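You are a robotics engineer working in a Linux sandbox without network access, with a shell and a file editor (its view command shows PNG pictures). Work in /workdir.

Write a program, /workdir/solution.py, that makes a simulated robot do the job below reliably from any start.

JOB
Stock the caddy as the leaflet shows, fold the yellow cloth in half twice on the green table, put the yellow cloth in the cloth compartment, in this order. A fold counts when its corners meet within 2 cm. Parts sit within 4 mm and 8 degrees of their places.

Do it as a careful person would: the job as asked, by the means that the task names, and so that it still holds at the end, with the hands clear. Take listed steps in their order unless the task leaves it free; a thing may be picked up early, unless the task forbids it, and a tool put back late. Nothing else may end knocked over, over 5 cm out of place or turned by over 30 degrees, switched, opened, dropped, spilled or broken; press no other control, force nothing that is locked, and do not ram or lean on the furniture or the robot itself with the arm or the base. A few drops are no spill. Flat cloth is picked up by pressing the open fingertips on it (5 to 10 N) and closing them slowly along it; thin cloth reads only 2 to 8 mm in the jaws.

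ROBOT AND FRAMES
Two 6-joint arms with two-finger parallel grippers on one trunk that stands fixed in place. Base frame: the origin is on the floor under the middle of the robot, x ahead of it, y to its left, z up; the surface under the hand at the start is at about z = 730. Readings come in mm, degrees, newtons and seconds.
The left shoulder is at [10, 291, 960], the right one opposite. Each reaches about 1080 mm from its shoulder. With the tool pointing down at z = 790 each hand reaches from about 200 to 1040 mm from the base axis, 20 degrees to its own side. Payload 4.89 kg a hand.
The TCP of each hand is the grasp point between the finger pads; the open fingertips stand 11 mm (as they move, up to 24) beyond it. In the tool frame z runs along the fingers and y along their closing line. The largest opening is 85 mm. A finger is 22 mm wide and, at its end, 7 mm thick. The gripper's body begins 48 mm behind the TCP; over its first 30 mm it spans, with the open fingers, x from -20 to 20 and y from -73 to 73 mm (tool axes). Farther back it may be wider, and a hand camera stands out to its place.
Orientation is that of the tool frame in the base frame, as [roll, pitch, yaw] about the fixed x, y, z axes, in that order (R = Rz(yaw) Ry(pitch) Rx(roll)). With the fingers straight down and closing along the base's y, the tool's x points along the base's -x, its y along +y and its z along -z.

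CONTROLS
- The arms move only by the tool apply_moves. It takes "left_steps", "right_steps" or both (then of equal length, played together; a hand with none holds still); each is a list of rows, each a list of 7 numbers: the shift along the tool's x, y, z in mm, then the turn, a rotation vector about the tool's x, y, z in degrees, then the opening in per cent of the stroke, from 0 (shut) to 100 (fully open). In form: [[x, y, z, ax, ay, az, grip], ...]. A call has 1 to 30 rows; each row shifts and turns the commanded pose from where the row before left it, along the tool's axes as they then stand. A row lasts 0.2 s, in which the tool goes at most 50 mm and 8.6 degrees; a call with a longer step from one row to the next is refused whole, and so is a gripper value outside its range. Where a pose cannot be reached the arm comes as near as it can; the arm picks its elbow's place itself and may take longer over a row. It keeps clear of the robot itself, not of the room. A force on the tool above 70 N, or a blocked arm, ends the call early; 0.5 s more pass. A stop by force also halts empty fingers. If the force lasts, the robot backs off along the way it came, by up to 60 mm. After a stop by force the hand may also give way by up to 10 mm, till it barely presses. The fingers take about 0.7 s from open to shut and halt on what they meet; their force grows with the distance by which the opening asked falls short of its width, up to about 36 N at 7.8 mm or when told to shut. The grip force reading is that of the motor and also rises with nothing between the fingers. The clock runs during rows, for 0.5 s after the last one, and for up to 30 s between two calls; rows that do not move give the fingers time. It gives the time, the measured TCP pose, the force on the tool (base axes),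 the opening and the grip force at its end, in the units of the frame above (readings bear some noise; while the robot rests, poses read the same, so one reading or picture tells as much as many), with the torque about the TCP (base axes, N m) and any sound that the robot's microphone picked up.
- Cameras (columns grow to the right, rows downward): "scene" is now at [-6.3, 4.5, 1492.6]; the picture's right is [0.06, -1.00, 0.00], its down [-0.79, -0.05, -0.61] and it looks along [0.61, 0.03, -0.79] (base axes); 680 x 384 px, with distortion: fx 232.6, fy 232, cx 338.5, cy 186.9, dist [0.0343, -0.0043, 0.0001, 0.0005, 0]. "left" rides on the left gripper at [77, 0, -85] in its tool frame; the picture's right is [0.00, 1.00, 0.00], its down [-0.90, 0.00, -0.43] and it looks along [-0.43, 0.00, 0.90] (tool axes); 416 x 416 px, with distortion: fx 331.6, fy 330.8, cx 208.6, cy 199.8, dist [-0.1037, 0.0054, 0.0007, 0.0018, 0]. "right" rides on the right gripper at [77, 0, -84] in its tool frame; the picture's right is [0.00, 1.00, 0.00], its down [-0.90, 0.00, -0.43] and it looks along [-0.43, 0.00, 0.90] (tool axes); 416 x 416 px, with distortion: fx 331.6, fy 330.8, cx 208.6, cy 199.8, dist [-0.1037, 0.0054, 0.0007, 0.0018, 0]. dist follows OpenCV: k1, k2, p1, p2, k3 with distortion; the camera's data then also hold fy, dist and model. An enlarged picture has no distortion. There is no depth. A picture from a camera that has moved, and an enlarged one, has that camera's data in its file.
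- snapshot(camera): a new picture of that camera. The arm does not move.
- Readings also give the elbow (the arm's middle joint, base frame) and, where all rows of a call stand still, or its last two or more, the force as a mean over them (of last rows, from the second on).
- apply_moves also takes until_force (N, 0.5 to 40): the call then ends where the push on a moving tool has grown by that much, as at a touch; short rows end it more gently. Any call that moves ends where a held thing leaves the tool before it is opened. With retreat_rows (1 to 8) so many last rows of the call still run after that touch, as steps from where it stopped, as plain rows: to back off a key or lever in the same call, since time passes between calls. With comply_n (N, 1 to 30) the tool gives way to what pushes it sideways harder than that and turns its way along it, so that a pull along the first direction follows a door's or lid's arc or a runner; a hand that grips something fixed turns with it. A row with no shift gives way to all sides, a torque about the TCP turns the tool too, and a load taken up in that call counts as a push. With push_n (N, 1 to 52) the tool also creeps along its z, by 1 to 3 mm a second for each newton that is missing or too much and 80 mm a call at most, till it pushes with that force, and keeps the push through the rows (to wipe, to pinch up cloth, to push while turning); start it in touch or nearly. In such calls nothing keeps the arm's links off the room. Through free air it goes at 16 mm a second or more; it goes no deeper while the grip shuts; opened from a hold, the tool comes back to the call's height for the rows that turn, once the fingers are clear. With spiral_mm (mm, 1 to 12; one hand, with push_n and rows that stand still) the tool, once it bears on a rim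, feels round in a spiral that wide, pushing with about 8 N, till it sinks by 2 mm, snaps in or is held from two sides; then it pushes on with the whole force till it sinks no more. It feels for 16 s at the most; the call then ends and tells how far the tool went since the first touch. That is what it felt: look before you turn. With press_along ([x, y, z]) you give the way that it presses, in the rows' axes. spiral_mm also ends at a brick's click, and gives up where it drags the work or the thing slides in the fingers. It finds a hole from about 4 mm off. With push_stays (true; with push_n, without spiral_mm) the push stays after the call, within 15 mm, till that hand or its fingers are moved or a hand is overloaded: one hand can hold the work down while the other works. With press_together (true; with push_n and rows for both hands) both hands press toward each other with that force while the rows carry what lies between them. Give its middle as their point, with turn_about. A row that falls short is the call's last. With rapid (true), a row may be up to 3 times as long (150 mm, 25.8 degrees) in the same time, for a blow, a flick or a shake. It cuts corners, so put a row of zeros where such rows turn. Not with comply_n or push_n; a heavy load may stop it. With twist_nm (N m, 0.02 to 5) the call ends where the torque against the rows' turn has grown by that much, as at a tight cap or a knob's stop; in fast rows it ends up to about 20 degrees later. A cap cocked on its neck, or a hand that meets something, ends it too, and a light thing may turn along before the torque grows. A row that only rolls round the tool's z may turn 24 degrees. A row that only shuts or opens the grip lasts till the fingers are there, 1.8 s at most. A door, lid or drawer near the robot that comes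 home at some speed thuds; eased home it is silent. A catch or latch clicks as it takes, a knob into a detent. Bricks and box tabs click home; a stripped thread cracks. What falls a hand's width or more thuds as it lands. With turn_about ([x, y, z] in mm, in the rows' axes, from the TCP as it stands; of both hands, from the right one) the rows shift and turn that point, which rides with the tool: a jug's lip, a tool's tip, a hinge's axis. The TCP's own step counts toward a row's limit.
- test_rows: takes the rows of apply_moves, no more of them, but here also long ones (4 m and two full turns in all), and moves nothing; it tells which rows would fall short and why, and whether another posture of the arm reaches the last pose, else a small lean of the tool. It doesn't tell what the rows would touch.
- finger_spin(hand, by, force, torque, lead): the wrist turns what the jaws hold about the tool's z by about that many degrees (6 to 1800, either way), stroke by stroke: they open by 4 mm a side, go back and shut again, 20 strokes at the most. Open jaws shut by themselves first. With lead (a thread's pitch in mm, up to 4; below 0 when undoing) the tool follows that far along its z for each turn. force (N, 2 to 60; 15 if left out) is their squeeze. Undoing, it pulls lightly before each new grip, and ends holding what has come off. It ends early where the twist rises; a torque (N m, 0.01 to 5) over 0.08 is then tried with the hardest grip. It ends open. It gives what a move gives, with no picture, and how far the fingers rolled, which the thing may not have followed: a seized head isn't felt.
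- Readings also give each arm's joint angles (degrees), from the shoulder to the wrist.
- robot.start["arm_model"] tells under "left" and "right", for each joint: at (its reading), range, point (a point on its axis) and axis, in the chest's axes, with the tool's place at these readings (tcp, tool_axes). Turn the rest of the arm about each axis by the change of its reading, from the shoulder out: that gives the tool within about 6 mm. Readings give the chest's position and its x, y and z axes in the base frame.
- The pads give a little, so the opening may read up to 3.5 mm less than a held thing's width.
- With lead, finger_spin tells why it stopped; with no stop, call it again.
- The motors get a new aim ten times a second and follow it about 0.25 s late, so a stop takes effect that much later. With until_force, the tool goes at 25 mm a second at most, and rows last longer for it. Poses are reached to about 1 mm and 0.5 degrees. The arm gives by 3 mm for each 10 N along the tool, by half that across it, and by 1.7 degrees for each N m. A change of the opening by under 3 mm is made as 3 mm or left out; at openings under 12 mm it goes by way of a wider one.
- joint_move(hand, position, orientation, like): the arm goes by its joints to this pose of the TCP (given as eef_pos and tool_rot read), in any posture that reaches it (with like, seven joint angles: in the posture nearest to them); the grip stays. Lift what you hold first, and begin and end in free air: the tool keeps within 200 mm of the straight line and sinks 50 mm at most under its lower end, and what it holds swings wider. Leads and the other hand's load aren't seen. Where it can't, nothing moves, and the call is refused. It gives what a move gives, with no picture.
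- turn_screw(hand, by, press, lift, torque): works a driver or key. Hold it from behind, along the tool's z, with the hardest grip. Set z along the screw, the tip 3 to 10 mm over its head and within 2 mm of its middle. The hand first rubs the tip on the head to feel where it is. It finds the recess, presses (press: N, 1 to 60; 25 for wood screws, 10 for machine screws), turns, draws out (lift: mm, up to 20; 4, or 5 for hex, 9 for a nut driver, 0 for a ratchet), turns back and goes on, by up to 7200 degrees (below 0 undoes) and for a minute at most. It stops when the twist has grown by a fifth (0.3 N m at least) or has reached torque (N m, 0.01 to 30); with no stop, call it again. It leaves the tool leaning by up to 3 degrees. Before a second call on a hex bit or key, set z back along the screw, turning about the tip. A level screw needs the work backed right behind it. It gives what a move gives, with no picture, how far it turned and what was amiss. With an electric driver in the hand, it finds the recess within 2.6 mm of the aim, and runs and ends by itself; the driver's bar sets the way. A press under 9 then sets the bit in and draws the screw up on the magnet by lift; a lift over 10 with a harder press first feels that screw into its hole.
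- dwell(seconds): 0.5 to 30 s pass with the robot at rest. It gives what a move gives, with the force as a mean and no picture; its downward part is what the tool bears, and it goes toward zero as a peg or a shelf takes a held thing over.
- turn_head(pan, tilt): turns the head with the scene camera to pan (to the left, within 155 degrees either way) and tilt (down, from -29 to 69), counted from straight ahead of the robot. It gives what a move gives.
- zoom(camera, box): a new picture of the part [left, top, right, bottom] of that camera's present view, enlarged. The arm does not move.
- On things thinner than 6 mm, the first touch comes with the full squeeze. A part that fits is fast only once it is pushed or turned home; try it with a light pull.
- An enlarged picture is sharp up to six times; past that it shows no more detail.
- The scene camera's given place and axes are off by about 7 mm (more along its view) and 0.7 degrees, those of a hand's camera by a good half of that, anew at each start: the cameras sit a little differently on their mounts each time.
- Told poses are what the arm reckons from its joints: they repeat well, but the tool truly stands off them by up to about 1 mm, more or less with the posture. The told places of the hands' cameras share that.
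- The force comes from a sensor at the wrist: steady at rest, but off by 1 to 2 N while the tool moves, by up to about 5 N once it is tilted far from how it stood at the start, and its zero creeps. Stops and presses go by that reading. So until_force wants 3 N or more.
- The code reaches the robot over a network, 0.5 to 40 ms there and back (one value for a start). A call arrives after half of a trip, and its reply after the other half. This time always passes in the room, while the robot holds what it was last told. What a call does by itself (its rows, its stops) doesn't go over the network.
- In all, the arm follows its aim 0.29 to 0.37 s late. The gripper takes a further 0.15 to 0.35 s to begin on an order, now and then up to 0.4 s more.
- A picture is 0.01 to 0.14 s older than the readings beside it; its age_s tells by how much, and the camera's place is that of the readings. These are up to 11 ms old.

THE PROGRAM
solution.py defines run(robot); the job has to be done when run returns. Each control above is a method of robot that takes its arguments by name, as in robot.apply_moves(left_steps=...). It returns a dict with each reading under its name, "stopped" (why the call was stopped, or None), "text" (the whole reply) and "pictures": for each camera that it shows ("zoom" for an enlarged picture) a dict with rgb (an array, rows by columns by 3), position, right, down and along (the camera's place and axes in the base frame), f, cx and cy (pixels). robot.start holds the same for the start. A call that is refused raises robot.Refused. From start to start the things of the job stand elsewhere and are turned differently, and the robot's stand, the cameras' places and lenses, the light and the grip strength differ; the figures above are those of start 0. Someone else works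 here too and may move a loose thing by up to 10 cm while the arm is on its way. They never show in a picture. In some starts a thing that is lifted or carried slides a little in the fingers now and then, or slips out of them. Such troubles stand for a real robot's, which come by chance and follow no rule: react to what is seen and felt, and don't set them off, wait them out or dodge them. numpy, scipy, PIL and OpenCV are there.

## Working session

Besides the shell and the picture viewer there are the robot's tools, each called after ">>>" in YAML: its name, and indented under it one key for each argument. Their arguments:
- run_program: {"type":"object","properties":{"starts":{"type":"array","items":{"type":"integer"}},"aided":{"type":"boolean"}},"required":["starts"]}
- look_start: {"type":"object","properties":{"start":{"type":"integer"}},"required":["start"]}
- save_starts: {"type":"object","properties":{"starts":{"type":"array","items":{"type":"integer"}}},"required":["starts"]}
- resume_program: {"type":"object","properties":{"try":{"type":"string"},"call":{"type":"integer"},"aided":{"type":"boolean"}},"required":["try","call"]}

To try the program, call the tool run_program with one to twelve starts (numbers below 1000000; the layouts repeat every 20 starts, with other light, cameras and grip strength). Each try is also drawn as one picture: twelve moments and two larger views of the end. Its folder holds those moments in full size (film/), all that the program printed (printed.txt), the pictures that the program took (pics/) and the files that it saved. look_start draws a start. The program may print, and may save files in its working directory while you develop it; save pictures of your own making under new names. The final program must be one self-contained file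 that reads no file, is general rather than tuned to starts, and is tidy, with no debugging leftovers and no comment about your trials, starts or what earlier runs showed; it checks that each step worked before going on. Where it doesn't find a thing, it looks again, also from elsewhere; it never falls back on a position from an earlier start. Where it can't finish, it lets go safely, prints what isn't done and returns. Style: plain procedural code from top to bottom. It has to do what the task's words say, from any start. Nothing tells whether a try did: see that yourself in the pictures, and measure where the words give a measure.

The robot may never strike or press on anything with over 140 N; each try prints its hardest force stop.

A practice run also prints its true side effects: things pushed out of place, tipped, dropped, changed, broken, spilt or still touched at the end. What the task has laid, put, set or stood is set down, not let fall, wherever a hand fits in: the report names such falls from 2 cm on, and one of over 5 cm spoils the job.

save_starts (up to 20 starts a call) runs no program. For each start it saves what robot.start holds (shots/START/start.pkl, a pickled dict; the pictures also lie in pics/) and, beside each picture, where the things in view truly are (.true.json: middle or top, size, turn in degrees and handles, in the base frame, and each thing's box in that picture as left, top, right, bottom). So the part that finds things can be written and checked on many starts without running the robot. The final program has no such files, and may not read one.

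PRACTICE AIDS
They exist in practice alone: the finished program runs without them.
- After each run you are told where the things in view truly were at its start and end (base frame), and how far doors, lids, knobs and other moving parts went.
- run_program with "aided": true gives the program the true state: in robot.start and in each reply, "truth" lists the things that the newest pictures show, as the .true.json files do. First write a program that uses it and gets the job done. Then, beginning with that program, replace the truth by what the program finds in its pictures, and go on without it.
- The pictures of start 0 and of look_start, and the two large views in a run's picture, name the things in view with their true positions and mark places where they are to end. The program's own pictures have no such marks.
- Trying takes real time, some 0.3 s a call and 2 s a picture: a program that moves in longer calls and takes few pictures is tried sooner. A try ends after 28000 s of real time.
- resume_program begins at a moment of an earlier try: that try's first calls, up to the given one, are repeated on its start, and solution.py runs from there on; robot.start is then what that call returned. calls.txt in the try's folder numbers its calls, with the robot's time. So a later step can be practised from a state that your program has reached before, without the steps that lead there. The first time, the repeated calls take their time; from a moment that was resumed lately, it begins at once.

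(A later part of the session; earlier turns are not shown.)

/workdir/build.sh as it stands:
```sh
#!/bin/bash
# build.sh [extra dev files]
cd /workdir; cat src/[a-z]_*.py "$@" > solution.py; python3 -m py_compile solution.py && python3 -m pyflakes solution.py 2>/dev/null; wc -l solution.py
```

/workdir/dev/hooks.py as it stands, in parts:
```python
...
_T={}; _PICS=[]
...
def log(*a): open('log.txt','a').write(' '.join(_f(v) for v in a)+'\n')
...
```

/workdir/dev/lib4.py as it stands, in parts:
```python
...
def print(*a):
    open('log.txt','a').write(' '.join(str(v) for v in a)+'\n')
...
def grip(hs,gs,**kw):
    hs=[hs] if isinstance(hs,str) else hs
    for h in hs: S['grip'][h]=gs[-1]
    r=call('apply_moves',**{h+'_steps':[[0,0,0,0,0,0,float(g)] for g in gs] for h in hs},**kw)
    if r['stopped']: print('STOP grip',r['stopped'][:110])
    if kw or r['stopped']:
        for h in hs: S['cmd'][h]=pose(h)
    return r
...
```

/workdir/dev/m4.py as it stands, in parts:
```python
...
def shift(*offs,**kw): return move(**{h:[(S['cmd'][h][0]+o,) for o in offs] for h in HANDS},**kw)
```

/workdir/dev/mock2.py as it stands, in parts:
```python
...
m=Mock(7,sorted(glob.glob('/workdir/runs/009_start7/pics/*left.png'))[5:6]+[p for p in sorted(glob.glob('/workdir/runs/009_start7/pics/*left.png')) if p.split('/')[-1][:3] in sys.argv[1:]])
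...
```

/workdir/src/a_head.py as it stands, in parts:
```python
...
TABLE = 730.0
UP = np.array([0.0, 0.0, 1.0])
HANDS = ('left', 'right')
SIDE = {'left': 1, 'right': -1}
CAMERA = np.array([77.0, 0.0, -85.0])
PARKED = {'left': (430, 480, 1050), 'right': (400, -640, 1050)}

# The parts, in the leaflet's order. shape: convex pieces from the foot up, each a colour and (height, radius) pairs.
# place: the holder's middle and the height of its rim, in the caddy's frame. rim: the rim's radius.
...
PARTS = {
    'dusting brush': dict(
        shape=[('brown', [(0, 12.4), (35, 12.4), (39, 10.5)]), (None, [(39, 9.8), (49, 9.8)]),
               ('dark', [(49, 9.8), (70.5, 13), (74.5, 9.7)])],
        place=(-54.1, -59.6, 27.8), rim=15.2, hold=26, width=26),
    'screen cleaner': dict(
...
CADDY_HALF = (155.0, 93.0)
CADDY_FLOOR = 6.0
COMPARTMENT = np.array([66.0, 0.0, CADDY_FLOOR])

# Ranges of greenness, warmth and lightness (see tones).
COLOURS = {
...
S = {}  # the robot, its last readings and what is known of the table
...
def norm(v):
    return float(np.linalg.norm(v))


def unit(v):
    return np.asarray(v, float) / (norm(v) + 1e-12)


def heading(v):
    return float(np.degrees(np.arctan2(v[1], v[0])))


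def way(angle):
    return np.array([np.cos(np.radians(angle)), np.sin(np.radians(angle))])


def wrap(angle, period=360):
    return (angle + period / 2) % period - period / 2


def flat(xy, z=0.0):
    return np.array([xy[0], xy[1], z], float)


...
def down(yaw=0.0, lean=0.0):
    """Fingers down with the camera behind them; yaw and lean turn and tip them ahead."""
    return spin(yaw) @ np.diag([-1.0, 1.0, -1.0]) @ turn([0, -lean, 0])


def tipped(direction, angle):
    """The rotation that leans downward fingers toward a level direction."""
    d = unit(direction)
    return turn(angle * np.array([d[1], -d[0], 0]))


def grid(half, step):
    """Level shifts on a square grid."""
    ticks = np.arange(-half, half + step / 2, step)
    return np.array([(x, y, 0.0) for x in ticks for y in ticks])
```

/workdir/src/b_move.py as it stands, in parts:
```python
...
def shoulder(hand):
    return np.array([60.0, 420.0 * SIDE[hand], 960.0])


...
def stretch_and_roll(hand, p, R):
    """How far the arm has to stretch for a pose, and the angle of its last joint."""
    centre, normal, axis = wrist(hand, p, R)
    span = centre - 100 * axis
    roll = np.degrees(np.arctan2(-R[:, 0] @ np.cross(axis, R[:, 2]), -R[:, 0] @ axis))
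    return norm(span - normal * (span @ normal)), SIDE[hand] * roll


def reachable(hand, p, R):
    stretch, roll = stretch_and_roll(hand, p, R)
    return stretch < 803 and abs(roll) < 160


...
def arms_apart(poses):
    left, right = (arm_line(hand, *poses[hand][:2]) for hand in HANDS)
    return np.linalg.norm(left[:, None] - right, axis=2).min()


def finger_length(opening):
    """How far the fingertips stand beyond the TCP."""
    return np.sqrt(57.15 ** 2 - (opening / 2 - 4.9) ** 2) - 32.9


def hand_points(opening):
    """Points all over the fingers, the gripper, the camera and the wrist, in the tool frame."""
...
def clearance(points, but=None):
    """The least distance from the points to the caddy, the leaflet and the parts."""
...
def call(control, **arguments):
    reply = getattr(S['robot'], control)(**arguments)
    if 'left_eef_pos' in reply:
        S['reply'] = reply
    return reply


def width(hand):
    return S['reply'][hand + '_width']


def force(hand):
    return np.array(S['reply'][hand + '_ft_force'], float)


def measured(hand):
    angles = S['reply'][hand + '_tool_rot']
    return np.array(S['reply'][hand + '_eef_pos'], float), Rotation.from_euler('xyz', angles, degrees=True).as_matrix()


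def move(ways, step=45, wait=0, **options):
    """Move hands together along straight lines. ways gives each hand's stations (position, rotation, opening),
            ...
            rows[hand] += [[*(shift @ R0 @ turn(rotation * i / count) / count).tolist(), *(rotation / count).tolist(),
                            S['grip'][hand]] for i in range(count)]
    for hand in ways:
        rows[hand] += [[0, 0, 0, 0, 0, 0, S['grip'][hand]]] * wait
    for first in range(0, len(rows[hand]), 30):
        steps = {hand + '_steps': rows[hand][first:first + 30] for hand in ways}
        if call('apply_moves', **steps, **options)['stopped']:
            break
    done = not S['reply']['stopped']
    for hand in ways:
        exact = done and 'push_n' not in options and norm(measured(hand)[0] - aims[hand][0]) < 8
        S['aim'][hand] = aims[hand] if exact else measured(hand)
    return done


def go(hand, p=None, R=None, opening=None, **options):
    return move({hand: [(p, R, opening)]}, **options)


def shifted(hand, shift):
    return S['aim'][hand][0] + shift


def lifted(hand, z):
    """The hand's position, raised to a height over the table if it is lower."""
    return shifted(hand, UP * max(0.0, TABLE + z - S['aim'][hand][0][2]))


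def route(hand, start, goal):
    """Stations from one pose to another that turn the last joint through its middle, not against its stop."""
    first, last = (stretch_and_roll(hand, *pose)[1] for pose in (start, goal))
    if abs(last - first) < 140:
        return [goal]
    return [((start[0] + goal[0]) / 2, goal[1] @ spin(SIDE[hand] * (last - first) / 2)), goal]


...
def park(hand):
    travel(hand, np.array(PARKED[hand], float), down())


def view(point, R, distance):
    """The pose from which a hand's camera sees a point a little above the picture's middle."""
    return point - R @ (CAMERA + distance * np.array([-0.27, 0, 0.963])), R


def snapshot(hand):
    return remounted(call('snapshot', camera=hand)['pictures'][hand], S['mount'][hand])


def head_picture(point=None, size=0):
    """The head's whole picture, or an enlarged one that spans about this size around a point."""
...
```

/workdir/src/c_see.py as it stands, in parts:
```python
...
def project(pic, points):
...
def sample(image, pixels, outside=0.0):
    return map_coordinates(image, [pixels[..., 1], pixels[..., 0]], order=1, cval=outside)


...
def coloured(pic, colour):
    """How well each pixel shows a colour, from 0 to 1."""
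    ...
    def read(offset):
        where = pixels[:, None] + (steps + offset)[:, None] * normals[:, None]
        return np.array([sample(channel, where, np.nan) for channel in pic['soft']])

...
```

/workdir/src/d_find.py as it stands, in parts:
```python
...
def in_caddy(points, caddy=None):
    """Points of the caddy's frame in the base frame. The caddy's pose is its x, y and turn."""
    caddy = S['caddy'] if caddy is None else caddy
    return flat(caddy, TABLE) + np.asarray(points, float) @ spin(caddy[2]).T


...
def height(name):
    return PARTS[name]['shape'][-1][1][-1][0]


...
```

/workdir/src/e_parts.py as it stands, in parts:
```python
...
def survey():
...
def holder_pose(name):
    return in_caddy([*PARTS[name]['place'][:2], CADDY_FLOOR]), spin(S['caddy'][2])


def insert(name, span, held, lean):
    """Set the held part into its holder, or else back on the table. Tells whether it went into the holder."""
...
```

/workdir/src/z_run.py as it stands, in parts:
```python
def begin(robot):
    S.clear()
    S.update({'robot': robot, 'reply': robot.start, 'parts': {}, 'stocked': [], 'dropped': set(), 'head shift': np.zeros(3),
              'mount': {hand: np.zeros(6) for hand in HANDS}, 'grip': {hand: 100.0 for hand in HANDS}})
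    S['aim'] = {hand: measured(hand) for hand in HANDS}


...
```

View /workdir/pics/m.png

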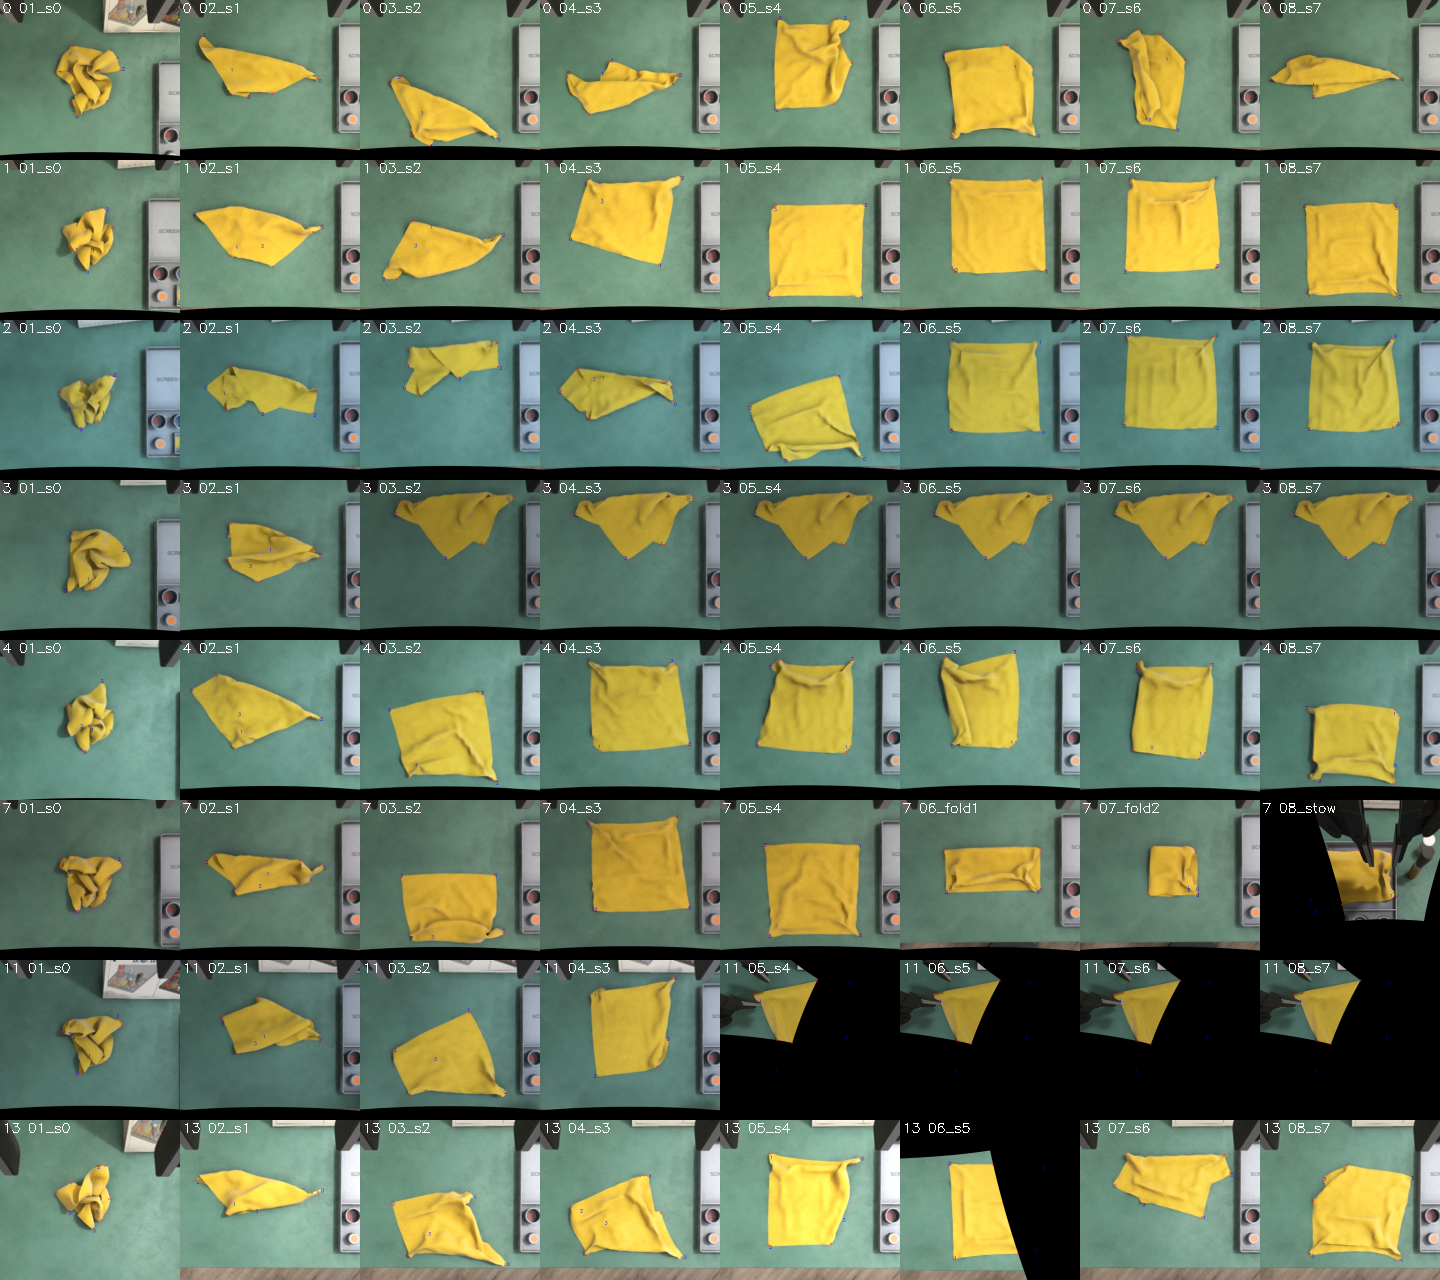

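```bash
cd /workdir; for s in 0 1 2 3 4 7 11 13; do echo "== $s"; grep -E "^(span|D |PINCH|best|REACH|OFF|area)" runs/009_start$s/log.txt | sed -E 's/array//g; s/np.float64//g; s/^best \[\(\(?([0-9.]+).*/b\1/; s/PINCH (\w+) (\w) w0 [0-9]+ F ([-0-9]+) ([-0-9]+) w ([0-9.]+) gf ([0-9]+).*/\2:\5(\6)/; s/PINCH +reshut.*/re/; s/^span ([0-9]+).*/s\1/; s/^D ([0-9]+) [0-9]+ dir (.*)/D\1 d\2/; s/^area /\n a/' | cut -c1-60 | tr '\n' ' '; echo; done; python3 - <<'E'
import pickle
d=pickle.load(open('shots/0/start.pkl','rb'))
print([j['range'] for j in d['arm_model']['left']['joints']] if 'joints' in d['arm_model']['left'] else d['arm_model']['left'])
E
```

```text
== 0
  a0.307 b5.4 l:2.3(14) re   a0.369 b5.6 l:2.9(10) re r:2.3(36) s213 D203 d-1   a0.37 b5.0 l:2.3(15) re   a0.339 b4.2 l:2.1(8) re r:2.3(14) re s180 D153 d1   a0.641 b1.8 l:2.3(4) re r:2.3(4) re s221 D208 d-1   a0.732 b3.4 OFF left 6.7 [] l:2.3(16) re r:2.1(36) OFF left 182.9 [] OFF right 402.4 [] s38 D199 d-1 OFF left 285.3 [] OFF right 158.7 []   a0.473 b5.2 l:2.1(15) re   a0.327 b1.0 l:0.0(2) r:2.1(33) l:2.3(35) s208 D203 d-1 
== 1
  a0.207 b6.7 l:2.3(4) re   a0.465 b9.0 l:2.1(27)   a0.438 b3.6 l:2.1(8) re r:2.3(27) s239 D218 d1   a0.73 b2.7 l:2.1(9) re r:1.3(27) s236 D218 d-1   a0.926 b2.6 l:2.1(27) r:2.1(8) re s232 D217 d1   a0.936 b2.1 l:2.1(27) r:2.3(10) re s215 D213 d1   a0.89 b1.9 l:2.1(6) re r:2.3(9) re s223 D215 d-1   a0.894 b2.2 l:2.3(9) re r:2.1(6) re OFF left 146.7 [] OFF right 353.8 [] s60 D207 d-1 OFF left 309.5 [] OFF right 198.2 [] 
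== 2
  a0.175 best [] l:1.7(34)   a0.361 b4.7 l:2.7(11) re r:2.4(24) re s232 D215 d1   a0.319 b3.3 l:2.0(13) re   a0.356 b4.2 l:2.4(5) re r:2.7(7) re s250 D212 d-1   a0.667 b3.0 l:2.4(11) re r:1.4(9) re r:2.0(34) s224 D217 d1   a0.848 b1.7 l:1.7(34) r:2.0(34) s207 D207 d1   a0.87 b1.3 OFF left 6.1 [] l:2.4(6) re r:2.4(8) re s216 D203 d1   a0.795 b2.4 OFF left 8.2 [] l:2.7(5) re r:2.0(12) re OFF left 150.7 [] OFF right 347.0 [] s40 D198 d-1 OFF left 335.5 [] OFF right 182.3 [] 
== 3
  a0.288 b5.1 l:2.4(8) re   a0.369 b3.1 l:2.4(6) r:2.4(26) s270 D222 d1   a0.481 b6.0   a0.481 b5.1   a0.481 b5.4   a0.481 b5.2   a0.481 b5.2   a0.481 b5.3 
== 4
  a0.214 best [] l:2.1(40)   a0.513 b2.3 l:2.1(12) re r:2.1(41) s229 D216 d-1   a0.771 b2.2 l:2.1(27) r:0.0(33) r:1.8(41) s236 D220 d1   a0.836 b3.9 l:6.3(23) r:2.1(2) s191 D182 d1   a0.793 b3.6 l:5.9(1) r:2.4(3) re s23 D196 d-1 OFF left 318.6 ['stops so far: 2'] OFF right 159.7 ['stops so far: 2'] OFF left 23.5 ['stops so far: 2'] OFF right 56.0 ['stops so far: 2']   a0.67 b4.9 l:2.8(20) r:2.1(41) s184 D167 d1   a0.725 b3.8 l:2.8(5) r:2.1(41) s210 D206 d-1   a0.643 b4.1 OFF left 207.4 ['stops so far: 2'] OFF right 93.4 ['stops so far: 2'] OFF left 174.6 ['stops so far: 2'] OFF right 80.3 ['stops so far: 2'] l:0.0(33) r:0.0(32) OFF left 168.8 ['stops so far: 3'] OFF right 56.4 ['stops so far: 3'] OFF left 150.7 ['stops so far: 3'] OFF right 56.2 ['stops so far: 3'] l:0.0(32) r:0.0(31) OFF left 139.3 ['stops so far: 3'] OFF right 38.1 ['stops so far: 3'] OFF left 138.6 ['stops so far: 3'] OFF right 44.8 ['stops so far: 3'] l:0.0(32) r:0.0(34) OFF right 71.7 ['stops so far: 3'] 
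== 7
  a0.241 b6.2 l:2.1(34)   a0.317 b3.7 l:2.3(13) re r:2.1(34) s233 D211 d-1   a0.67 b2.2 l:2.3(12) re r:0.0(26) r:1.6(4) s223 D220 d1   a0.891 b2.7 l:2.1(5) re r:2.3(10) re s226 D224 d-1   a0.895 l:2.3(10) re r:2.3(4) s210   a0.455 l:2.3(10) re   a0.258 l:3.7(8) re OFF left 31.1 [] OFF left 308.0 []   a0.301 
== 11
  a0.214 b6.0 l:1.9(35)   a0.355 b3.0 l:1.9(16) re r:1.5(35) s271 D198 d-1   a0.662 b3.4 l:1.5(34) r:1.9(34) s209 D208 d1   a0.695 b5.2 l:1.5(2) re r:0.0(0) r:1.9(11) re OFF left 252.9 ['stops so far: 1'] OFF right 396.5 ['stops so far: 1'] s63 D188 d-1 OFF left 284.0 ['stops so far: 1'] OFF right 124.3 ['stops so far: 1'] OFF left 62.4 ['stops so far: 1'] OFF right 36.6 ['stops so far: 1'] OFF left 340.1 ['stops so far: 1'] OFF right 489.8 ['stops so far: 1']   a0.223 b4.8 OFF left 125.7 ['stops so far: 1'] OFF left 131.8 ['stops so far: 1'] l:0.0(28) OFF left 126.1 ['stops so far: 1'] OFF left 132.8 ['stops so far: 1'] OFF left 9.0 ['stops so far: 1'] l:0.0(25) OFF left 123.0 ['stops so far: 1'] OFF left 129.0 ['stops so far: 1'] OFF left 8.0 ['stops so far: 1'] l:0.0(27) OFF left 51.2 ['stops so far: 1'] OFF left 335.4 ['stops so far: 1'] OFF right 489.7 ['stops so far: 1']   a0.232 b3.9 OFF left 134.1 ['stops so far: 1'] OFF left 140.1 ['stops so far: 1'] OFF left 7.2 ['stops so far: 1'] l:0.0(28) OFF left 131.9 ['stops so far: 1'] OFF left 138.1 ['stops so far: 1'] OFF left 7.6 ['stops so far: 1'] l:0.0(28) OFF left 129.7 ['stops so far: 1'] OFF left 136.1 ['stops so far: 1'] OFF left 7.3 ['stops so far: 1'] l:0.0(28) OFF left 51.2 ['stops so far: 1'] OFF left 335.4 ['stops so far: 1'] OFF right 489.7 ['stops so far: 1']   a0.231 b3.9 OFF left 134.9 ['stops so far: 1'] OFF left 140.9 ['stops so far: 1'] OFF left 7.5 ['stops so far: 1'] l:0.0(28) OFF left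 132.7 ['stops so far: 1'] OFF left 138.9 ['stops so far: 1'] OFF left 7.5 ['stops so far: 1'] l:0.0(23) OFF left 130.5 ['stops so far: 1'] OFF left 136.9 ['stops so far: 1'] OFF left 7.1 ['stops so far: 1'] l:0.0(27) OFF left 51.2 ['stops so far: 1'] OFF left 335.4 ['stops so far: 1'] OFF right 489.7 ['stops so far: 1']   a0.231 b3.9 OFF left 135.0 ['stops so far: 1'] OFF left 141.0 ['stops so far: 1'] OFF left 7.5 ['stops so far: 1'] l:0.0(28) OFF left 132.7 ['stops so far: 1'] OFF left 138.9 ['stops so far: 1'] OFF left 7.2 ['stops so far: 1'] l:0.0(25) OFF left 130.6 ['stops so far: 1'] OFF left 136.9 ['stops so far: 1'] OFF left 7.3 ['stops so far: 1'] l:0.0(26) OFF left 51.2 ['stops so far: 1'] 
== 13
  a0.209 best [] l:1.7(36)   a0.325 b2.6 l:2.0(4) r:2.0(36) s229 D216 d-1   a0.535 b0.8 l:2.0(14) re r:2.0(36) s254 D234 d-1   a0.62 b1.7 l:1.7(36) r:2.0(36) s214 D207 d1   a0.71 b5.7 l:1.7(36) r:1.7(36) s224 D214 d-1 OFF left 134.7 [] OFF right 298.4 []   a0.533 b2.0 l:0.0(29) r:2.0(36) l:2.0(35) s234 D218 d1   a0.536 b3.1 l:2.3(4) re r:0.3(2) r:2.0(8) re s227 D218 d-1   a0.804 b2.6 OFF left 9.7 [] l:2.0(4) r:2.3(5) re OFF left 419.5 [] OFF right 235.1 [] span -25 2.0 2.0 D 195 -30 dir 1 REACH right [842. 294. 755.] 813 -101 OFF left 139.9 [] OFF right 272.1 [] OFF left 14.3 [] OFF right 10.5 [] 
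{'at': [21.3, 15.62, 0.0, 94.39, 109.99, 89.98, 21.29], 'range': [[-170.0, 170.0], [-95.0, 112.0], [0.0, 0.0], [2.0, 164.0], [-66.0, 273.0], [-170.0, 170.0], [-175.0, 175.0]], 'point': [[60.0, 420.0, 0.0], [9.9, 291.4, 0.0], [9.9, 291.4, 0.0], [164.1, 371.9, 409.3], [507.3, 238.1, 275.2], [461.2, 119.8, 275.2], [554.3, 83.4, 175.1]], 'axis': [[0.0, 0.0, -1.0], [0.3632, 0.9317, 0.0], [0.0, 0.0, 0.0], [0.3632, 0.9317, 0.0], [-0.3632, -0.9317, 0.0], [0.9317, -0.3632, -0.0004], [0.0004, 0.0001, 1.0]], 'slides': [False, False, False, False, False, False, False], 'tcp': [554.2, 83.4, 33.1], 'tool_axes': [[-1.0, 0.0001, 0.0004], [0.0001, 1.0, -0.0001], [-0.0004, -0.0001, -1.0]]}
```

```bash
cd /workdir; cat > src/f_cloth.py <<'E'


# ---------------------------------------------------------------- seeing the cloth
# A cloth as seen is its outline and the points within it, both in x and y.

def cloth_in(pic, around, half, step, z):
    """The largest yellow patch over the green table within a square, taken to lie at this height."""
    near, right, left = S['table']
    points = flat(around, TABLE + z) + grid(half, step).reshape(int(2 * half / step) + 1, -1, 3)
    pixels = project(pic, points)
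    tint = sample(pic['rgb'][..., 0].astype(np.float32) - pic['rgb'][..., 2], pixels)
    mask = ((sample(coloured(pic, 'yellow'), pixels) > 0.5) & (tint > 0.45 * cv2.dilate(tint, np.ones((7, 7)))) &
            (points[..., 0] > near - 60) & (points[..., 1] > right) & (points[..., 1] < left)).astype(np.uint8)
    contour = max(cv2.findContours(mask, cv2.RETR_EXTERNAL, cv2.CHAIN_APPROX_NONE)[0], key=cv2.contourArea, default=None)
    if contour is None or cv2.contourArea(contour) * step ** 2 < 5000:
        return None
    filled = cv2.fillPoly(np.zeros_like(mask), [contour], 1)
    return points[contour[:, 0, 1], contour[:, 0, 0], :2], points[filled > 0][:, :2]


def cloth_from_head():
    for hand in HANDS:
        park(hand)
    for pan, tilt in ((10, 52), (35, 48), (-20, 48)):
        call('turn_head', pan=pan, tilt=tilt)
        cloth = cloth_in(head_picture(), (S['table'][0] + 300, np.mean(S['table'][1:])), 600, 4, 10)
        if cloth:
            return cloth[1].mean(0)
    raise RuntimeError("the yellow cloth wasn't found")


def look_down(point, distance):
    """The left hand's picture from above a point, with the right arm out of the way."""
    poses = [view(flat(point, TABLE), down(0, lean), distance) for lean in range(-12, 40, 6)]
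    pose = next((pose for pose in poses if reachable('left', *pose)), poses[-1])
    raised = {hand: (lifted(hand, 190), S['aim'][hand][1]) for hand in HANDS}
    goals = {'left': pose, 'right': (np.array(ASIDE, float), down())}
    ways = {hand: route(hand, raised[hand], goals[hand]) for hand in HANDS}
    if not move({hand: [raised[hand], ways[hand][0], (*goals[hand], 85)] for hand in HANDS}, wait=1):
        go('right', *goals['right'])
        go('left', *pose, 85, wait=1)
    return snapshot('left')


def look_at_cloth(around=None, z=2):
    """The whole cloth as seen from above."""
    for attempt in range(6):
        around = cloth_from_head() if around is None else around
        pic = look_down(around, 490 + 30 * attempt)
        cloth = cloth_in(pic, around, 330, 1, z)
        if cloth:
            u, v = project(pic, np.insert(cloth[0], 2, TABLE + z, axis=1)).T
            clear_of_fingers = (v < 252) | (abs(u - pic['cx']) < 108)
            if clear_of_fingers.all() and min(u.min(), v.min()) > 5 and max(u.max(), v.max()) < 410:
                return cloth
        around = cloth and (cloth[0].min(0) + cloth[0].max(0)) / 2
    raise RuntimeError("the yellow cloth wasn't seen whole")


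def openness(cloth):
    return len(cloth[1]) / CLOTH ** 2


def wedge(cloth, point, reach):
    """The direction in which the cloth lies from a point of its outline, and the angle that it fills there."""
    offsets = cloth[1][abs(cloth[1][:, 0] - point[0]) < reach] - point
    offsets = offsets[np.hypot(*offsets.T) < reach]
    return unit(offsets.mean(0)), 360 * len(offsets) / (np.pi * reach ** 2)


def bluntness(cloth, point):
    """How much blunter than a cloth's corner the outline is at a point."""
    return (max(0, wedge(cloth, point, 16)[1] - 106) + max(0, wedge(cloth, point, 40)[1] - 100)) / 20


def tips(cloth):
    """The points where the outline juts out."""
    outline, found = cloth[0], []
    bends = cv2.approxPolyDP(outline.astype(np.float32)[:, None], 4, True)[:, 0].astype(float)
    for point in sorted(bends, key=lambda point: wedge(cloth, point, 40)[1]):
        inward, angle = wedge(cloth, point, 40)
        if angle < 155 and all(norm(point - other) > 22 for other in found):
            close = outline[np.hypot(*(outline - point).T) < 14]
            found.append(close[np.argmin(close @ inward)])
    return found


def corners_of(cloth):
    """The corners of a cloth that lies as a rectangle: near right, far right, far left and near left."""
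    angle = wrap(cv2.minAreaRect(cloth[0].astype(np.float32))[2], 90)
    return np.array([cloth[0][np.argmax(cloth[0] @ way(angle + a))] for a in (-135, -45, 45, 135)])


def sides_of(corners):
    return np.hypot(*(corners - np.roll(corners, -1, 0)).T)


# ---------------------------------------------------------------- handling the cloth

def work_area():
    """The middle of the free place beside the caddy."""
    wall = in_caddy(grid(1, 2) * [*CADDY_HALF, 0])[:, 1].max()
    return np.array([S['table'][0] + 170, wall + 200])


def fingertips_at(spot, z, R, opening=0):
    """The hand's pose that brings the lowest edge of the fingertips to a height over a spot of the table."""
    edge = -11 * np.sign(R[2, 0]) * min(1, abs(R[2, 0]) / 0.1)
    return flat(spot, TABLE + z) - R @ [edge, 0, finger_length(opening)], R


def stretched_to(hand, spot, z, R):
    """The same for shut fingers, which lean away from the shoulder as far as the arm's reach needs."""
    for angle in range(0, 46, 3):
        A = tipped(spot - shoulder(hand)[:2], angle) @ R
        p = flat(spot, TABLE + z) - A[:, 2] * finger_length(0)
        if stretch_and_roll(hand, p, A)[0] < 798:
            break
    return p, A


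def pinch_lean(hand, spot, yaw, opening):
    """The least lean with which a hand can press both fingertips on a spot, or None."""
    points = hand_points(opening)
    for lean in (0, 12, -12, 22, -22, 32, -32):
        poses = [fingertips_at(spot, z, down(yaw, lean), opening) for z in (0, 60)]
        if all(reachable(hand, *pose) and clearance(pose[0] + points @ pose[1].T) > 6 for pose in poses):
            return lean
    return None


def press(hands, drop, newtons):
    """Lower the fingertips, then on until they bear on the table with about this force."""
    free = {hand: force(hand)[2] for hand in hands}
    drops = {hand: drop for hand in hands}
    for attempt in range(6):
        move({hand: [(shifted(hand, -UP * drops[hand]),)] for hand in hands}, step=9, wait=1)
        lack = {hand: newtons - force(hand)[2] + free[hand] for hand in hands}
        if max(abs(missing) for missing in lack.values()) < 1.8:
            break
        drops = {hand: 2.5 if missing > newtons - 1 else missing / 3.3 for hand, missing in lack.items()}


def slide_fingers(shifts, first, last):
    """Open or shut the fingers slowly along the table while each hand moves by its shift."""
    openings = [*np.linspace(max(first, 12), max(last, 12), int(abs(last - first) / 6) + 1)[1:], last, last]
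    move({hand: [(shifted(hand, flat(shift) * (opening - first) / (last - first) -
                          0.85 * (finger_length(opening) - finger_length(first)) * S['aim'][hand][1][:, 2]), None, opening)
                 for opening in openings] for hand, shift in shifts.items()})


def pinch(grips, opening, newtons=6):
    """Pinch up the cloth. grips gives each hand's spot, its rotation and its shift while the fingers shut.
    Tells whether every hand holds cloth."""
    ways = {}
    for hand, (spot, R, _) in grips.items():
        above = stretched_to(hand, spot, 140, R)
        ways[hand] = [route(hand, S['aim'][hand], above)[0], (*above, opening)]
        ways[hand] += [fingertips_at(spot, z, R, opening) for z in (60, 25)]
    if not move(ways, wait=1):
        return False
    press(grips, 24, newtons)
    slide_fingers({hand: grip[2] for hand, grip in grips.items()}, opening, 0)
    loose = [hand for hand in grips if width(hand) > 0.9 and S['reply'][hand + '_grasp_force'] < 18]
    if loose:
        move({hand: [(None, None, 2.6), (None, None, 0), (None,)] for hand in loose})
    return all(width(hand) > 0.9 for hand in grips)


def let_go(hands):
    move({hand: [(shifted(hand, UP * 3), None, 45), (None,), (None,), (lifted(hand, 90),)] for hand in hands})


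def holding_at(yaws, span, centre, z, angle=90, tilt=np.eye(3)):
    """The poses of one or two hands that hold a line of the cloth: its span, its middle, height and heading."""
    return {hand: stretched_to(hand, centre + SIDE[hand] * span / 2 * way(angle), z, tilt @ down(yaw + angle))
            for hand, yaw in yaws.items()}


def carry_cloth(stations, **options):
    """Take the hands through the stations. Tells whether they got there and still hold the cloth."""
    hands = list(stations[0])
    done = move({hand: [station[hand] for station in stations] for hand in hands}, **options)
    return done and all(width(hand) > 0.9 for hand in hands)


# ---------------------------------------------------------------- spreading the cloth

def drag_out(cloth, used):
    """Hang the cloth from a tip and lay it down along the table, which brings out its corners.
    Gives the place where that tip comes to lie."""
    centre, start, end = cloth[1].mean(0), work_area() + [20, 380], work_area() + [20, -110]

    def merit(tip):
        return norm(tip - centre) / 40 - bluntness(cloth, tip) - 3 * any(norm(tip - spot) < 45 for spot in used)

    starts = [(tip, wedge(cloth, tip, 30)[0]) for tip in sorted(tips(cloth), key=merit, reverse=True)]
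    for tip, inward in starts + [(centre, way(0)), (centre, way(90))]:
        spot = tip + 22 * inward
        for yaw in sorted((wrap(heading(inward) + a) for a in (0, 180)), key=abs):
            lean = pinch_lean('left', spot, yaw, 40)
            if lean is None:
                continue
            R = down(90 if yaw > 0 else -90)
            held = pinch({'left': (spot, down(yaw, lean), (0, 0))}, 40)
            hang = [stretched_to('left', spot, 200, down(yaw)), stretched_to('left', start, 390, R)]
            drag = [stretched_to('left', start - [0, 100], 345, R), stretched_to('left', end + [0, 55], 30, R),
                    stretched_to('left', end, 10, R)]
            if held and go('left', *hang[0]) and go('left', *hang[1], wait=1):
                move({'left': drag}, step=35)
            let_go(['left'])
            return [end - [0, 20]]
    raise RuntimeError('the yellow cloth is out of reach')


def lay_ends(direction):
    """Where a hanging cloth's drag begins and ends, toward the far side (1) or toward the robot (-1)."""
    near, y = S['table'][0], work_area()[1]
    far = min(near + 345, shoulder('right')[0] + np.sqrt(985 ** 2 - (y - 120 - shoulder('right')[1]) ** 2))
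    return [np.array([x, y]) for x in ((near + 25, far - 15) if direction > 0 else (far + 20, near + 55))]


def plan_edge(cloth, ends):
    """How both hands can pinch the edge between two tips, the left one first, and lay it down again."""
    along = unit(ends[0] - ends[1])
    angle = heading(along)
    if not 35 < angle < 145:
        return None
    direction = -1 if (cloth[1].mean(0) - ends[0]) @ way(angle - 90) > 0 else 1
    inward, goal = -direction * way(angle - 90), lay_ends(direction)[1]
    cost, grips, yaws = abs(angle - 90) / 120, {}, {}
    for hand, end in zip(HANDS, ends):
        back, depth = (end - cloth[1]) @ along * SIDE[hand], (cloth[1] - end) @ inward
        depth = depth[(abs(back - 18) < 6) & (abs(depth) < 70)]
        if not len(depth):
            return None
        spot = end - 18 * SIDE[hand] * along + inward * (depth.min() + min(30, np.ptp(depth) / 2))
        options = []
        for yaw in (-180, 0):
            leans = [pinch_lean(hand, spot, yaw + angle, 44), pinch_lean(hand, goal + [0, SIDE[hand] * 122], yaw + 90, 44)]
            if None not in leans:
                options.append((abs(leans[0]) / 25 + 0.3 * (yaw == 0), yaw, leans[0]))
        if not options:
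            return None
        effort, yaws[hand], lean = min(options)
        grips[hand] = (spot, down(yaws[hand] + angle, lean), inward * 10 * (np.ptp(depth) > 60))
        cost += effort
    if arms_apart({hand: fingertips_at(grip[0], 0, grip[1]) for hand, grip in grips.items()}) < 135:
        return None
    return cost, grips, yaws, direction


def best_edge(cloth, used):
    """The plan for the two tips that are most likely neighbouring corners of the cloth, or None."""
    points = tips(cloth)
    blunt = [bluntness(cloth, point) for point in points]
    apex = np.argmin([norm(point - used[0]) for point in points]) if len(used) == 1 else None
    best = (8 if len(used) == 1 or openness(cloth) > 0.48 else 3, None)
    for i, j in ((i, j) for i, a in enumerate(points) for j, b in enumerate(points) if 180 < norm(a - b) < 335):
        length = norm(points[i] - points[j])
        across = (cloth[0] - points[i]) @ way(heading(points[j] - points[i]) + 90)
        overhang = -(across * np.sign(across.mean())).min()
        cost = blunt[i] + blunt[j] + max(0, 264 - length) / 30 + max(0, length - 282) / 25 + max(0, overhang - 10) / 12
        if apex is None:
            cost += (0, 0.5, 3)[sum(any(norm(points[k] - spot) < 55 for spot in used) for k in (i, j))]
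        elif apex in (i, j):
            cost += 2 * (length > max(290, np.hypot(*(cloth[0] - points[apex]).T).max() - 10)) - blunt[apex]
        else:
            cost += 3
        plan = cost < best[0] and plan_edge(cloth, (points[i], points[j]))
        if plan and cost + plan[0] < best[0]:
            best = (cost + plan[0], plan[1:])
    return best[1]


def stretch_edge(grips, yaws, direction):
    """Hang the cloth from an edge, draw that taut and lay the cloth down. Gives the places where it was held."""
    left, right = (grips[hand][0] + grips[hand][2] for hand in HANDS)
    span, centre, angle = norm(left - right), (left + right) / 2, heading(left - right)
    start, end = lay_ends(direction)
    ahead = np.array([direction, 0.0])
    lift = [holding_at(yaws, span - 4, centre + share * (start - centre), z, angle + share * (90 - angle))
            for share, z in ((0, 110), (0.5, 230), (1, 268))]
    if not pinch(grips, 44) or not carry_cloth(lift, wait=1):
        let_go(HANDS)
        return []
    move({hand: [(shifted(hand, [0, SIDE[hand] * max(8, 150 - span / 2), 0]),)] for hand in HANDS}, step=4, until_force=3.5)
    left, right = (p + R[:, 2] * finger_length(0) for p, R in map(measured, HANDS))
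    span = norm(left - right) - 2
    spots = {hand: end + [0, SIDE[hand] * span / 2] for hand in HANDS}
    drag = [holding_at(yaws, span, spot, z) for spot, z in
            ((start + 30 * ahead, 232), (start + 85 * ahead, 195), (end - 25 * ahead, 30))]
    last = {hand: fingertips_at(spot, 12, down(yaws[hand] + 90, pinch_lean(hand, spot, yaws[hand] + 90, 44) or 0))
            for hand, spot in spots.items()}
    if carry_cloth(drag + [last], step=30, wait=1):
        press(HANDS, 9, 4)
        slide_fingers({hand: 22 * ahead for hand in HANDS}, 0, 56)
    let_go(HANDS)
    return list(spots.values())


def lies_flat(cloth):
    corners = corners_of(cloth)
    sides = sides_of(corners)
    return sides.min() > 266 and openness(cloth) > 0.92 and max(bluntness(cloth, corner) for corner in corners) < 0.8


def spread(cloth):
    """Work the cloth until it lies flat, and give it as it then lies."""
    used = []
    for attempt in range(20):
        if lies_flat(cloth):
            return cloth
        plan = best_edge(cloth, used)
        used = stretch_edge(*plan) if plan else drag_out(cloth, used)
        cloth = look_at_cloth(work_area())
    raise RuntimeError("the yellow cloth didn't come to lie flat")
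E
python3 - <<'E'
s=open('/workdir/src/a_head.py').read()
s=s.replace("PARKED = {'left': (430, 480, 1050), 'right': (400, -640, 1050)}\n","PARKED = {'left': (430, 480, 1050), 'right': (400, -640, 1050)}\nASIDE = (480, -380, 1030)\n")
s=s.replace("COMPARTMENT = np.array([66.0, 0.0, CADDY_FLOOR])\n","COMPARTMENT = np.array([66.0, 0.0, CADDY_FLOOR])\nCLOTH = 280.0\n")
s=s.replace("""    return np.array([(x, y, 0.0) for x in ticks for y in ticks])""","""    return np.stack(np.meshgrid(ticks, ticks, [0.0], indexing='ij'), -1).reshape(-1, 3)""")
open('/workdir/src/a_head.py','w').write(s)
s=open('/workdir/src/b_move.py').read()
s=s.replace("""    done = not S['reply']['stopped']
    for hand in ways:
        exact = done and 'push_n' not in options and norm(measured(hand)[0] - aims[hand][0]) < 8
        S['aim'][hand] = aims[hand] if exact else measured(hand)
    return done
""","""    misses = {hand: norm(measured(hand)[0] - aims[hand][0]) for hand in ways}
    for hand in ways:
        exact = not S['reply']['stopped'] and 'push_n' not in options and misses[hand] < 8
        S['aim'][hand] = aims[hand] if exact else measured(hand)
    return not S['reply']['stopped'] and max(misses.values()) < 25
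""")
open('/workdir/src/b_move.py','w').write(s)
E
cat > dev/chooks.py <<'E'

# ======== cloth hooks
_ci=cloth_in; _K=[0]; _TAG=['']
def _corners():
    t=_T.get('yellow cloth'); return np.array(t['own_corners']) if t else None
def _gaps():
    O=_corners(); return [int(round(norm(O[i]-O[j]))) for i,j in((0,1),(1,2),(2,3),(3,0),(0,2),(1,3))] if O is not None else None
def cloth_in(pic,around,half,step,z):
    c=_ci(pic,around,half,step,z)
    if step==1 and c:
        _K[0]+=1; m=c[1].mean(0).round(); pts=flat(m,TABLE+z)+grid(230,1).reshape(461,461,3)[::-1,::-1]
        u=project(pic,pts).astype(np.float32); im=np.ascontiguousarray(cv2.remap(pic['rgb'],u[...,0],u[...,1],cv2.INTER_LINEAR)[...,::-1])
        px=lambda q:(int(230-(q[1]-m[1])),int(230-(q[0]-m[0])))
        for q in tips(c): cv2.circle(im,px(q),3,(0,0,255),1)
        O=_corners()
        for i,q in enumerate(O if O is not None else []): cv2.putText(im,str(i),(px(q)[0]-4,px(q)[1]+4),0,0.5,(255,0,0),1)
        who=_sys._getframe(2).f_code.co_name[:7]
        cv2.imwrite(f'top{_K[0]:02d}_{who}.png',im)
        C=corners_of(c)
        log('LOOK',_K[0],who,'t',S['reply']['time'],'open',openness(c),'sides',sides_of(C),'blunt',np.array([bluntness(c,q) for q in C]),'gaps',_gaps())
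        _PICS.append((who,c[0].astype(np.float32),O,S['table'],S['caddy'],_N[0])); _pk.dump(_PICS,open('looks.pkl','wb'))
    return c
_pinch=pinch
def pinch(grips,*a,**k):
    r=_pinch(grips,*a,**k); log('PINCH',_sys._getframe(1).f_code.co_name,r,*[(h[0],g[0],width(h),round(S['reply'][h+'_grasp_force'])) for h,g in grips.items()]); return r
def _stocked():
    for n in PARTS: S['parts'][n]=holder_pose(n); S['stocked'].append(n)
E
cat > dev/r_flat.py <<'E'
def run(robot):
    begin(robot); survey(); _stocked()
    cloth=look_at_cloth()
    for n in range(7):
        if n==0: used=[]
        if lies_flat(cloth): log('FLAT',n,S['reply']['time']); break
        plan = best_edge(cloth, used)
        used = stretch_edge(*plan) if plan else drag_out(cloth, used)
        cloth = look_at_cloth(work_area())
E
./build.sh dev/hooks.py dev/chooks.py dev/r_flat.py; cat dev/mock2.py | head -60
```

```text
1444 solution.py
from mock import *
os.makedirs('/tmp/mock',exist_ok=True); os.chdir('/tmp/mock'); open('log.txt','w'); G={}; exec(open('/workdir/solution.py').read(),G)
m=Mock(7,sorted(glob.glob('/workdir/runs/009_start7/pics/*left.png'))[5:6]+[p for p in sorted(glob.glob('/workdir/runs/009_start7/pics/*left.png')) if p.split('/')[-1][:3] in sys.argv[1:]])
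C=[[[438,7,731],[695,8,731],[698,282,731],[436,269,731]],[[543,14,731],[548,6,731],[542,278,731],[555,267,731]]]
T=[t for t in m.T if t['name']=='yellow cloth'][0]; T['own_corners']=C[0]
z=m.zoom
def zoom(**kw):
    T['own_corners']=[[548,6,731],[548,6,731],[542,278,731],[542,278,731]] if m.r['time']<55 else [[548,70,731]]*4; return z(**kw)
m.zoom=zoom
G['run'](m); print(open('log.txt').read())
```

```bash
cd /workdir; cat dev/mock.py; cat dev/load.py | head -20; cat runs/009_start7/pics/$(ls runs/009_start7/pics | grep left.json | sed -n 3p) | head -c 900
```

```text
import pickle,json,cv2,numpy as np,sys,os,glob
from scipy.spatial.transform import Rotation as Rot
class Mock:
    class Refused(Exception): pass
    def __init__(s,start,pics):
        s.start=pickle.load(open(f'/workdir/shots/{start}/start.pkl','rb')); s.T=list(pickle.load(open('/workdir/dev/layouts.pkl','rb'))[start].values()); s.start['truth']=s.T
        s.r={k:v for k,v in s.start.items() if k!='pictures'}; s.pics=pics; s.n=0
        s.P={h:(np.array(s.r[h+'_eef_pos']),Rot.from_euler('xyz',s.r[h+'_tool_rot'],degrees=True).as_matrix()) for h in('left','right')}
    def apply_moves(s,**kw):
        s.r=dict(s.r,stopped=None,text='')
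        for h in s.P:
            p,R=s.P[h]; rows=kw.get(h+'_steps',[]); assert len(rows)<=30
            for w in rows:
                assert np.linalg.norm(w[:3])<=50 and np.linalg.norm(w[3:6])<=8.6 and 0<=w[6]<=100,w
                p=p+R@w[:3]; R=R@Rot.from_rotvec(np.radians(w[3:6])).as_matrix(); s.r[h+'_width']=max(2,w[6]*.85)
            s.P[h]=p,R; s.r[h+'_eef_pos']=list(p); s.r[h+'_tool_rot']=list(Rot.from_matrix(R).as_euler('xyz',degrees=True)); s.r[h+'_grasp_force']=36
            s.r[h+'_ft_force']=[0,0,max(0,755-p[2])*3]
        s.r['time']+=.5+.2*max(len(kw.get(h+'_steps',[])) for h in s.P); return s.r
    def snapshot(s,camera):
        p=s.pics[min(s.n,len(s.pics)-1)]; s.n+=camera=='left'; c={k:np.array(v) if isinstance(v,list) else v for k,v in json.load(open(p[:-3]+'json')).items()}; c['rgb']=cv2.imread(p)[...,::-1].copy()
        return dict(s.r,pictures={camera:c})
    def zoom(s,camera,box): return dict(s.r,pictures={})
if __name__=='__main__':
    os.makedirs('/tmp/mock',exist_ok=True); os.chdir('/tmp/mock'); open('log.txt','w'); G={}; exec(open('/workdir/solution.py').read(),G)
    G['run'](Mock(10,sorted(glob.glob('/workdir/runs/008_start10/pics/*left.png'))[1:])); print(open('log.txt').read())
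import pickle,glob,numpy as np,cv2
D={int(p.split('start')[1].split('/')[0]):pickle.load(open(p,'rb')) for p in sorted(glob.glob('/workdir/runs/020*/data.pkl'))}
NAMES=['contact spray can','screen cleaner','dusting brush','solder dispenser','heat paste','orange tape roll','fuse pack']
def sheet(ims,cols,H,path='/workdir/pics/m.png'):
    ims=[cv2.resize(np.ascontiguousarray(i),(i.shape[1]*H//i.shape[0],H),interpolation=cv2.INTER_AREA if i.shape[0]>H else cv2.INTER_CUBIC) for i in ims]
    rows=[np.hstack(ims[i:i+cols]) for i in range(0,len(ims),cols)]; W=max(r.shape[1] for r in rows)
    cv2.imwrite(path,np.vstack([np.pad(r,((0,0),(0,W-r.shape[1]),(0,0))) for r in rows])[...,::-1])
{"position": [574.8, 153.4, 1228.3], "right": [0.0017, 1.0, -0.0012], "down": [0.9721, -0.0014, 0.2343], "along": [0.2343, -0.0016, -0.9721], "f": 331.6, "cx": 208.6, "cy": 199.8, "fy": 330.8, "dist": [-0.1037, 0.0054, 0.0007, 0.0018, 0], "model": "radial", "age_s": 0.033}
```

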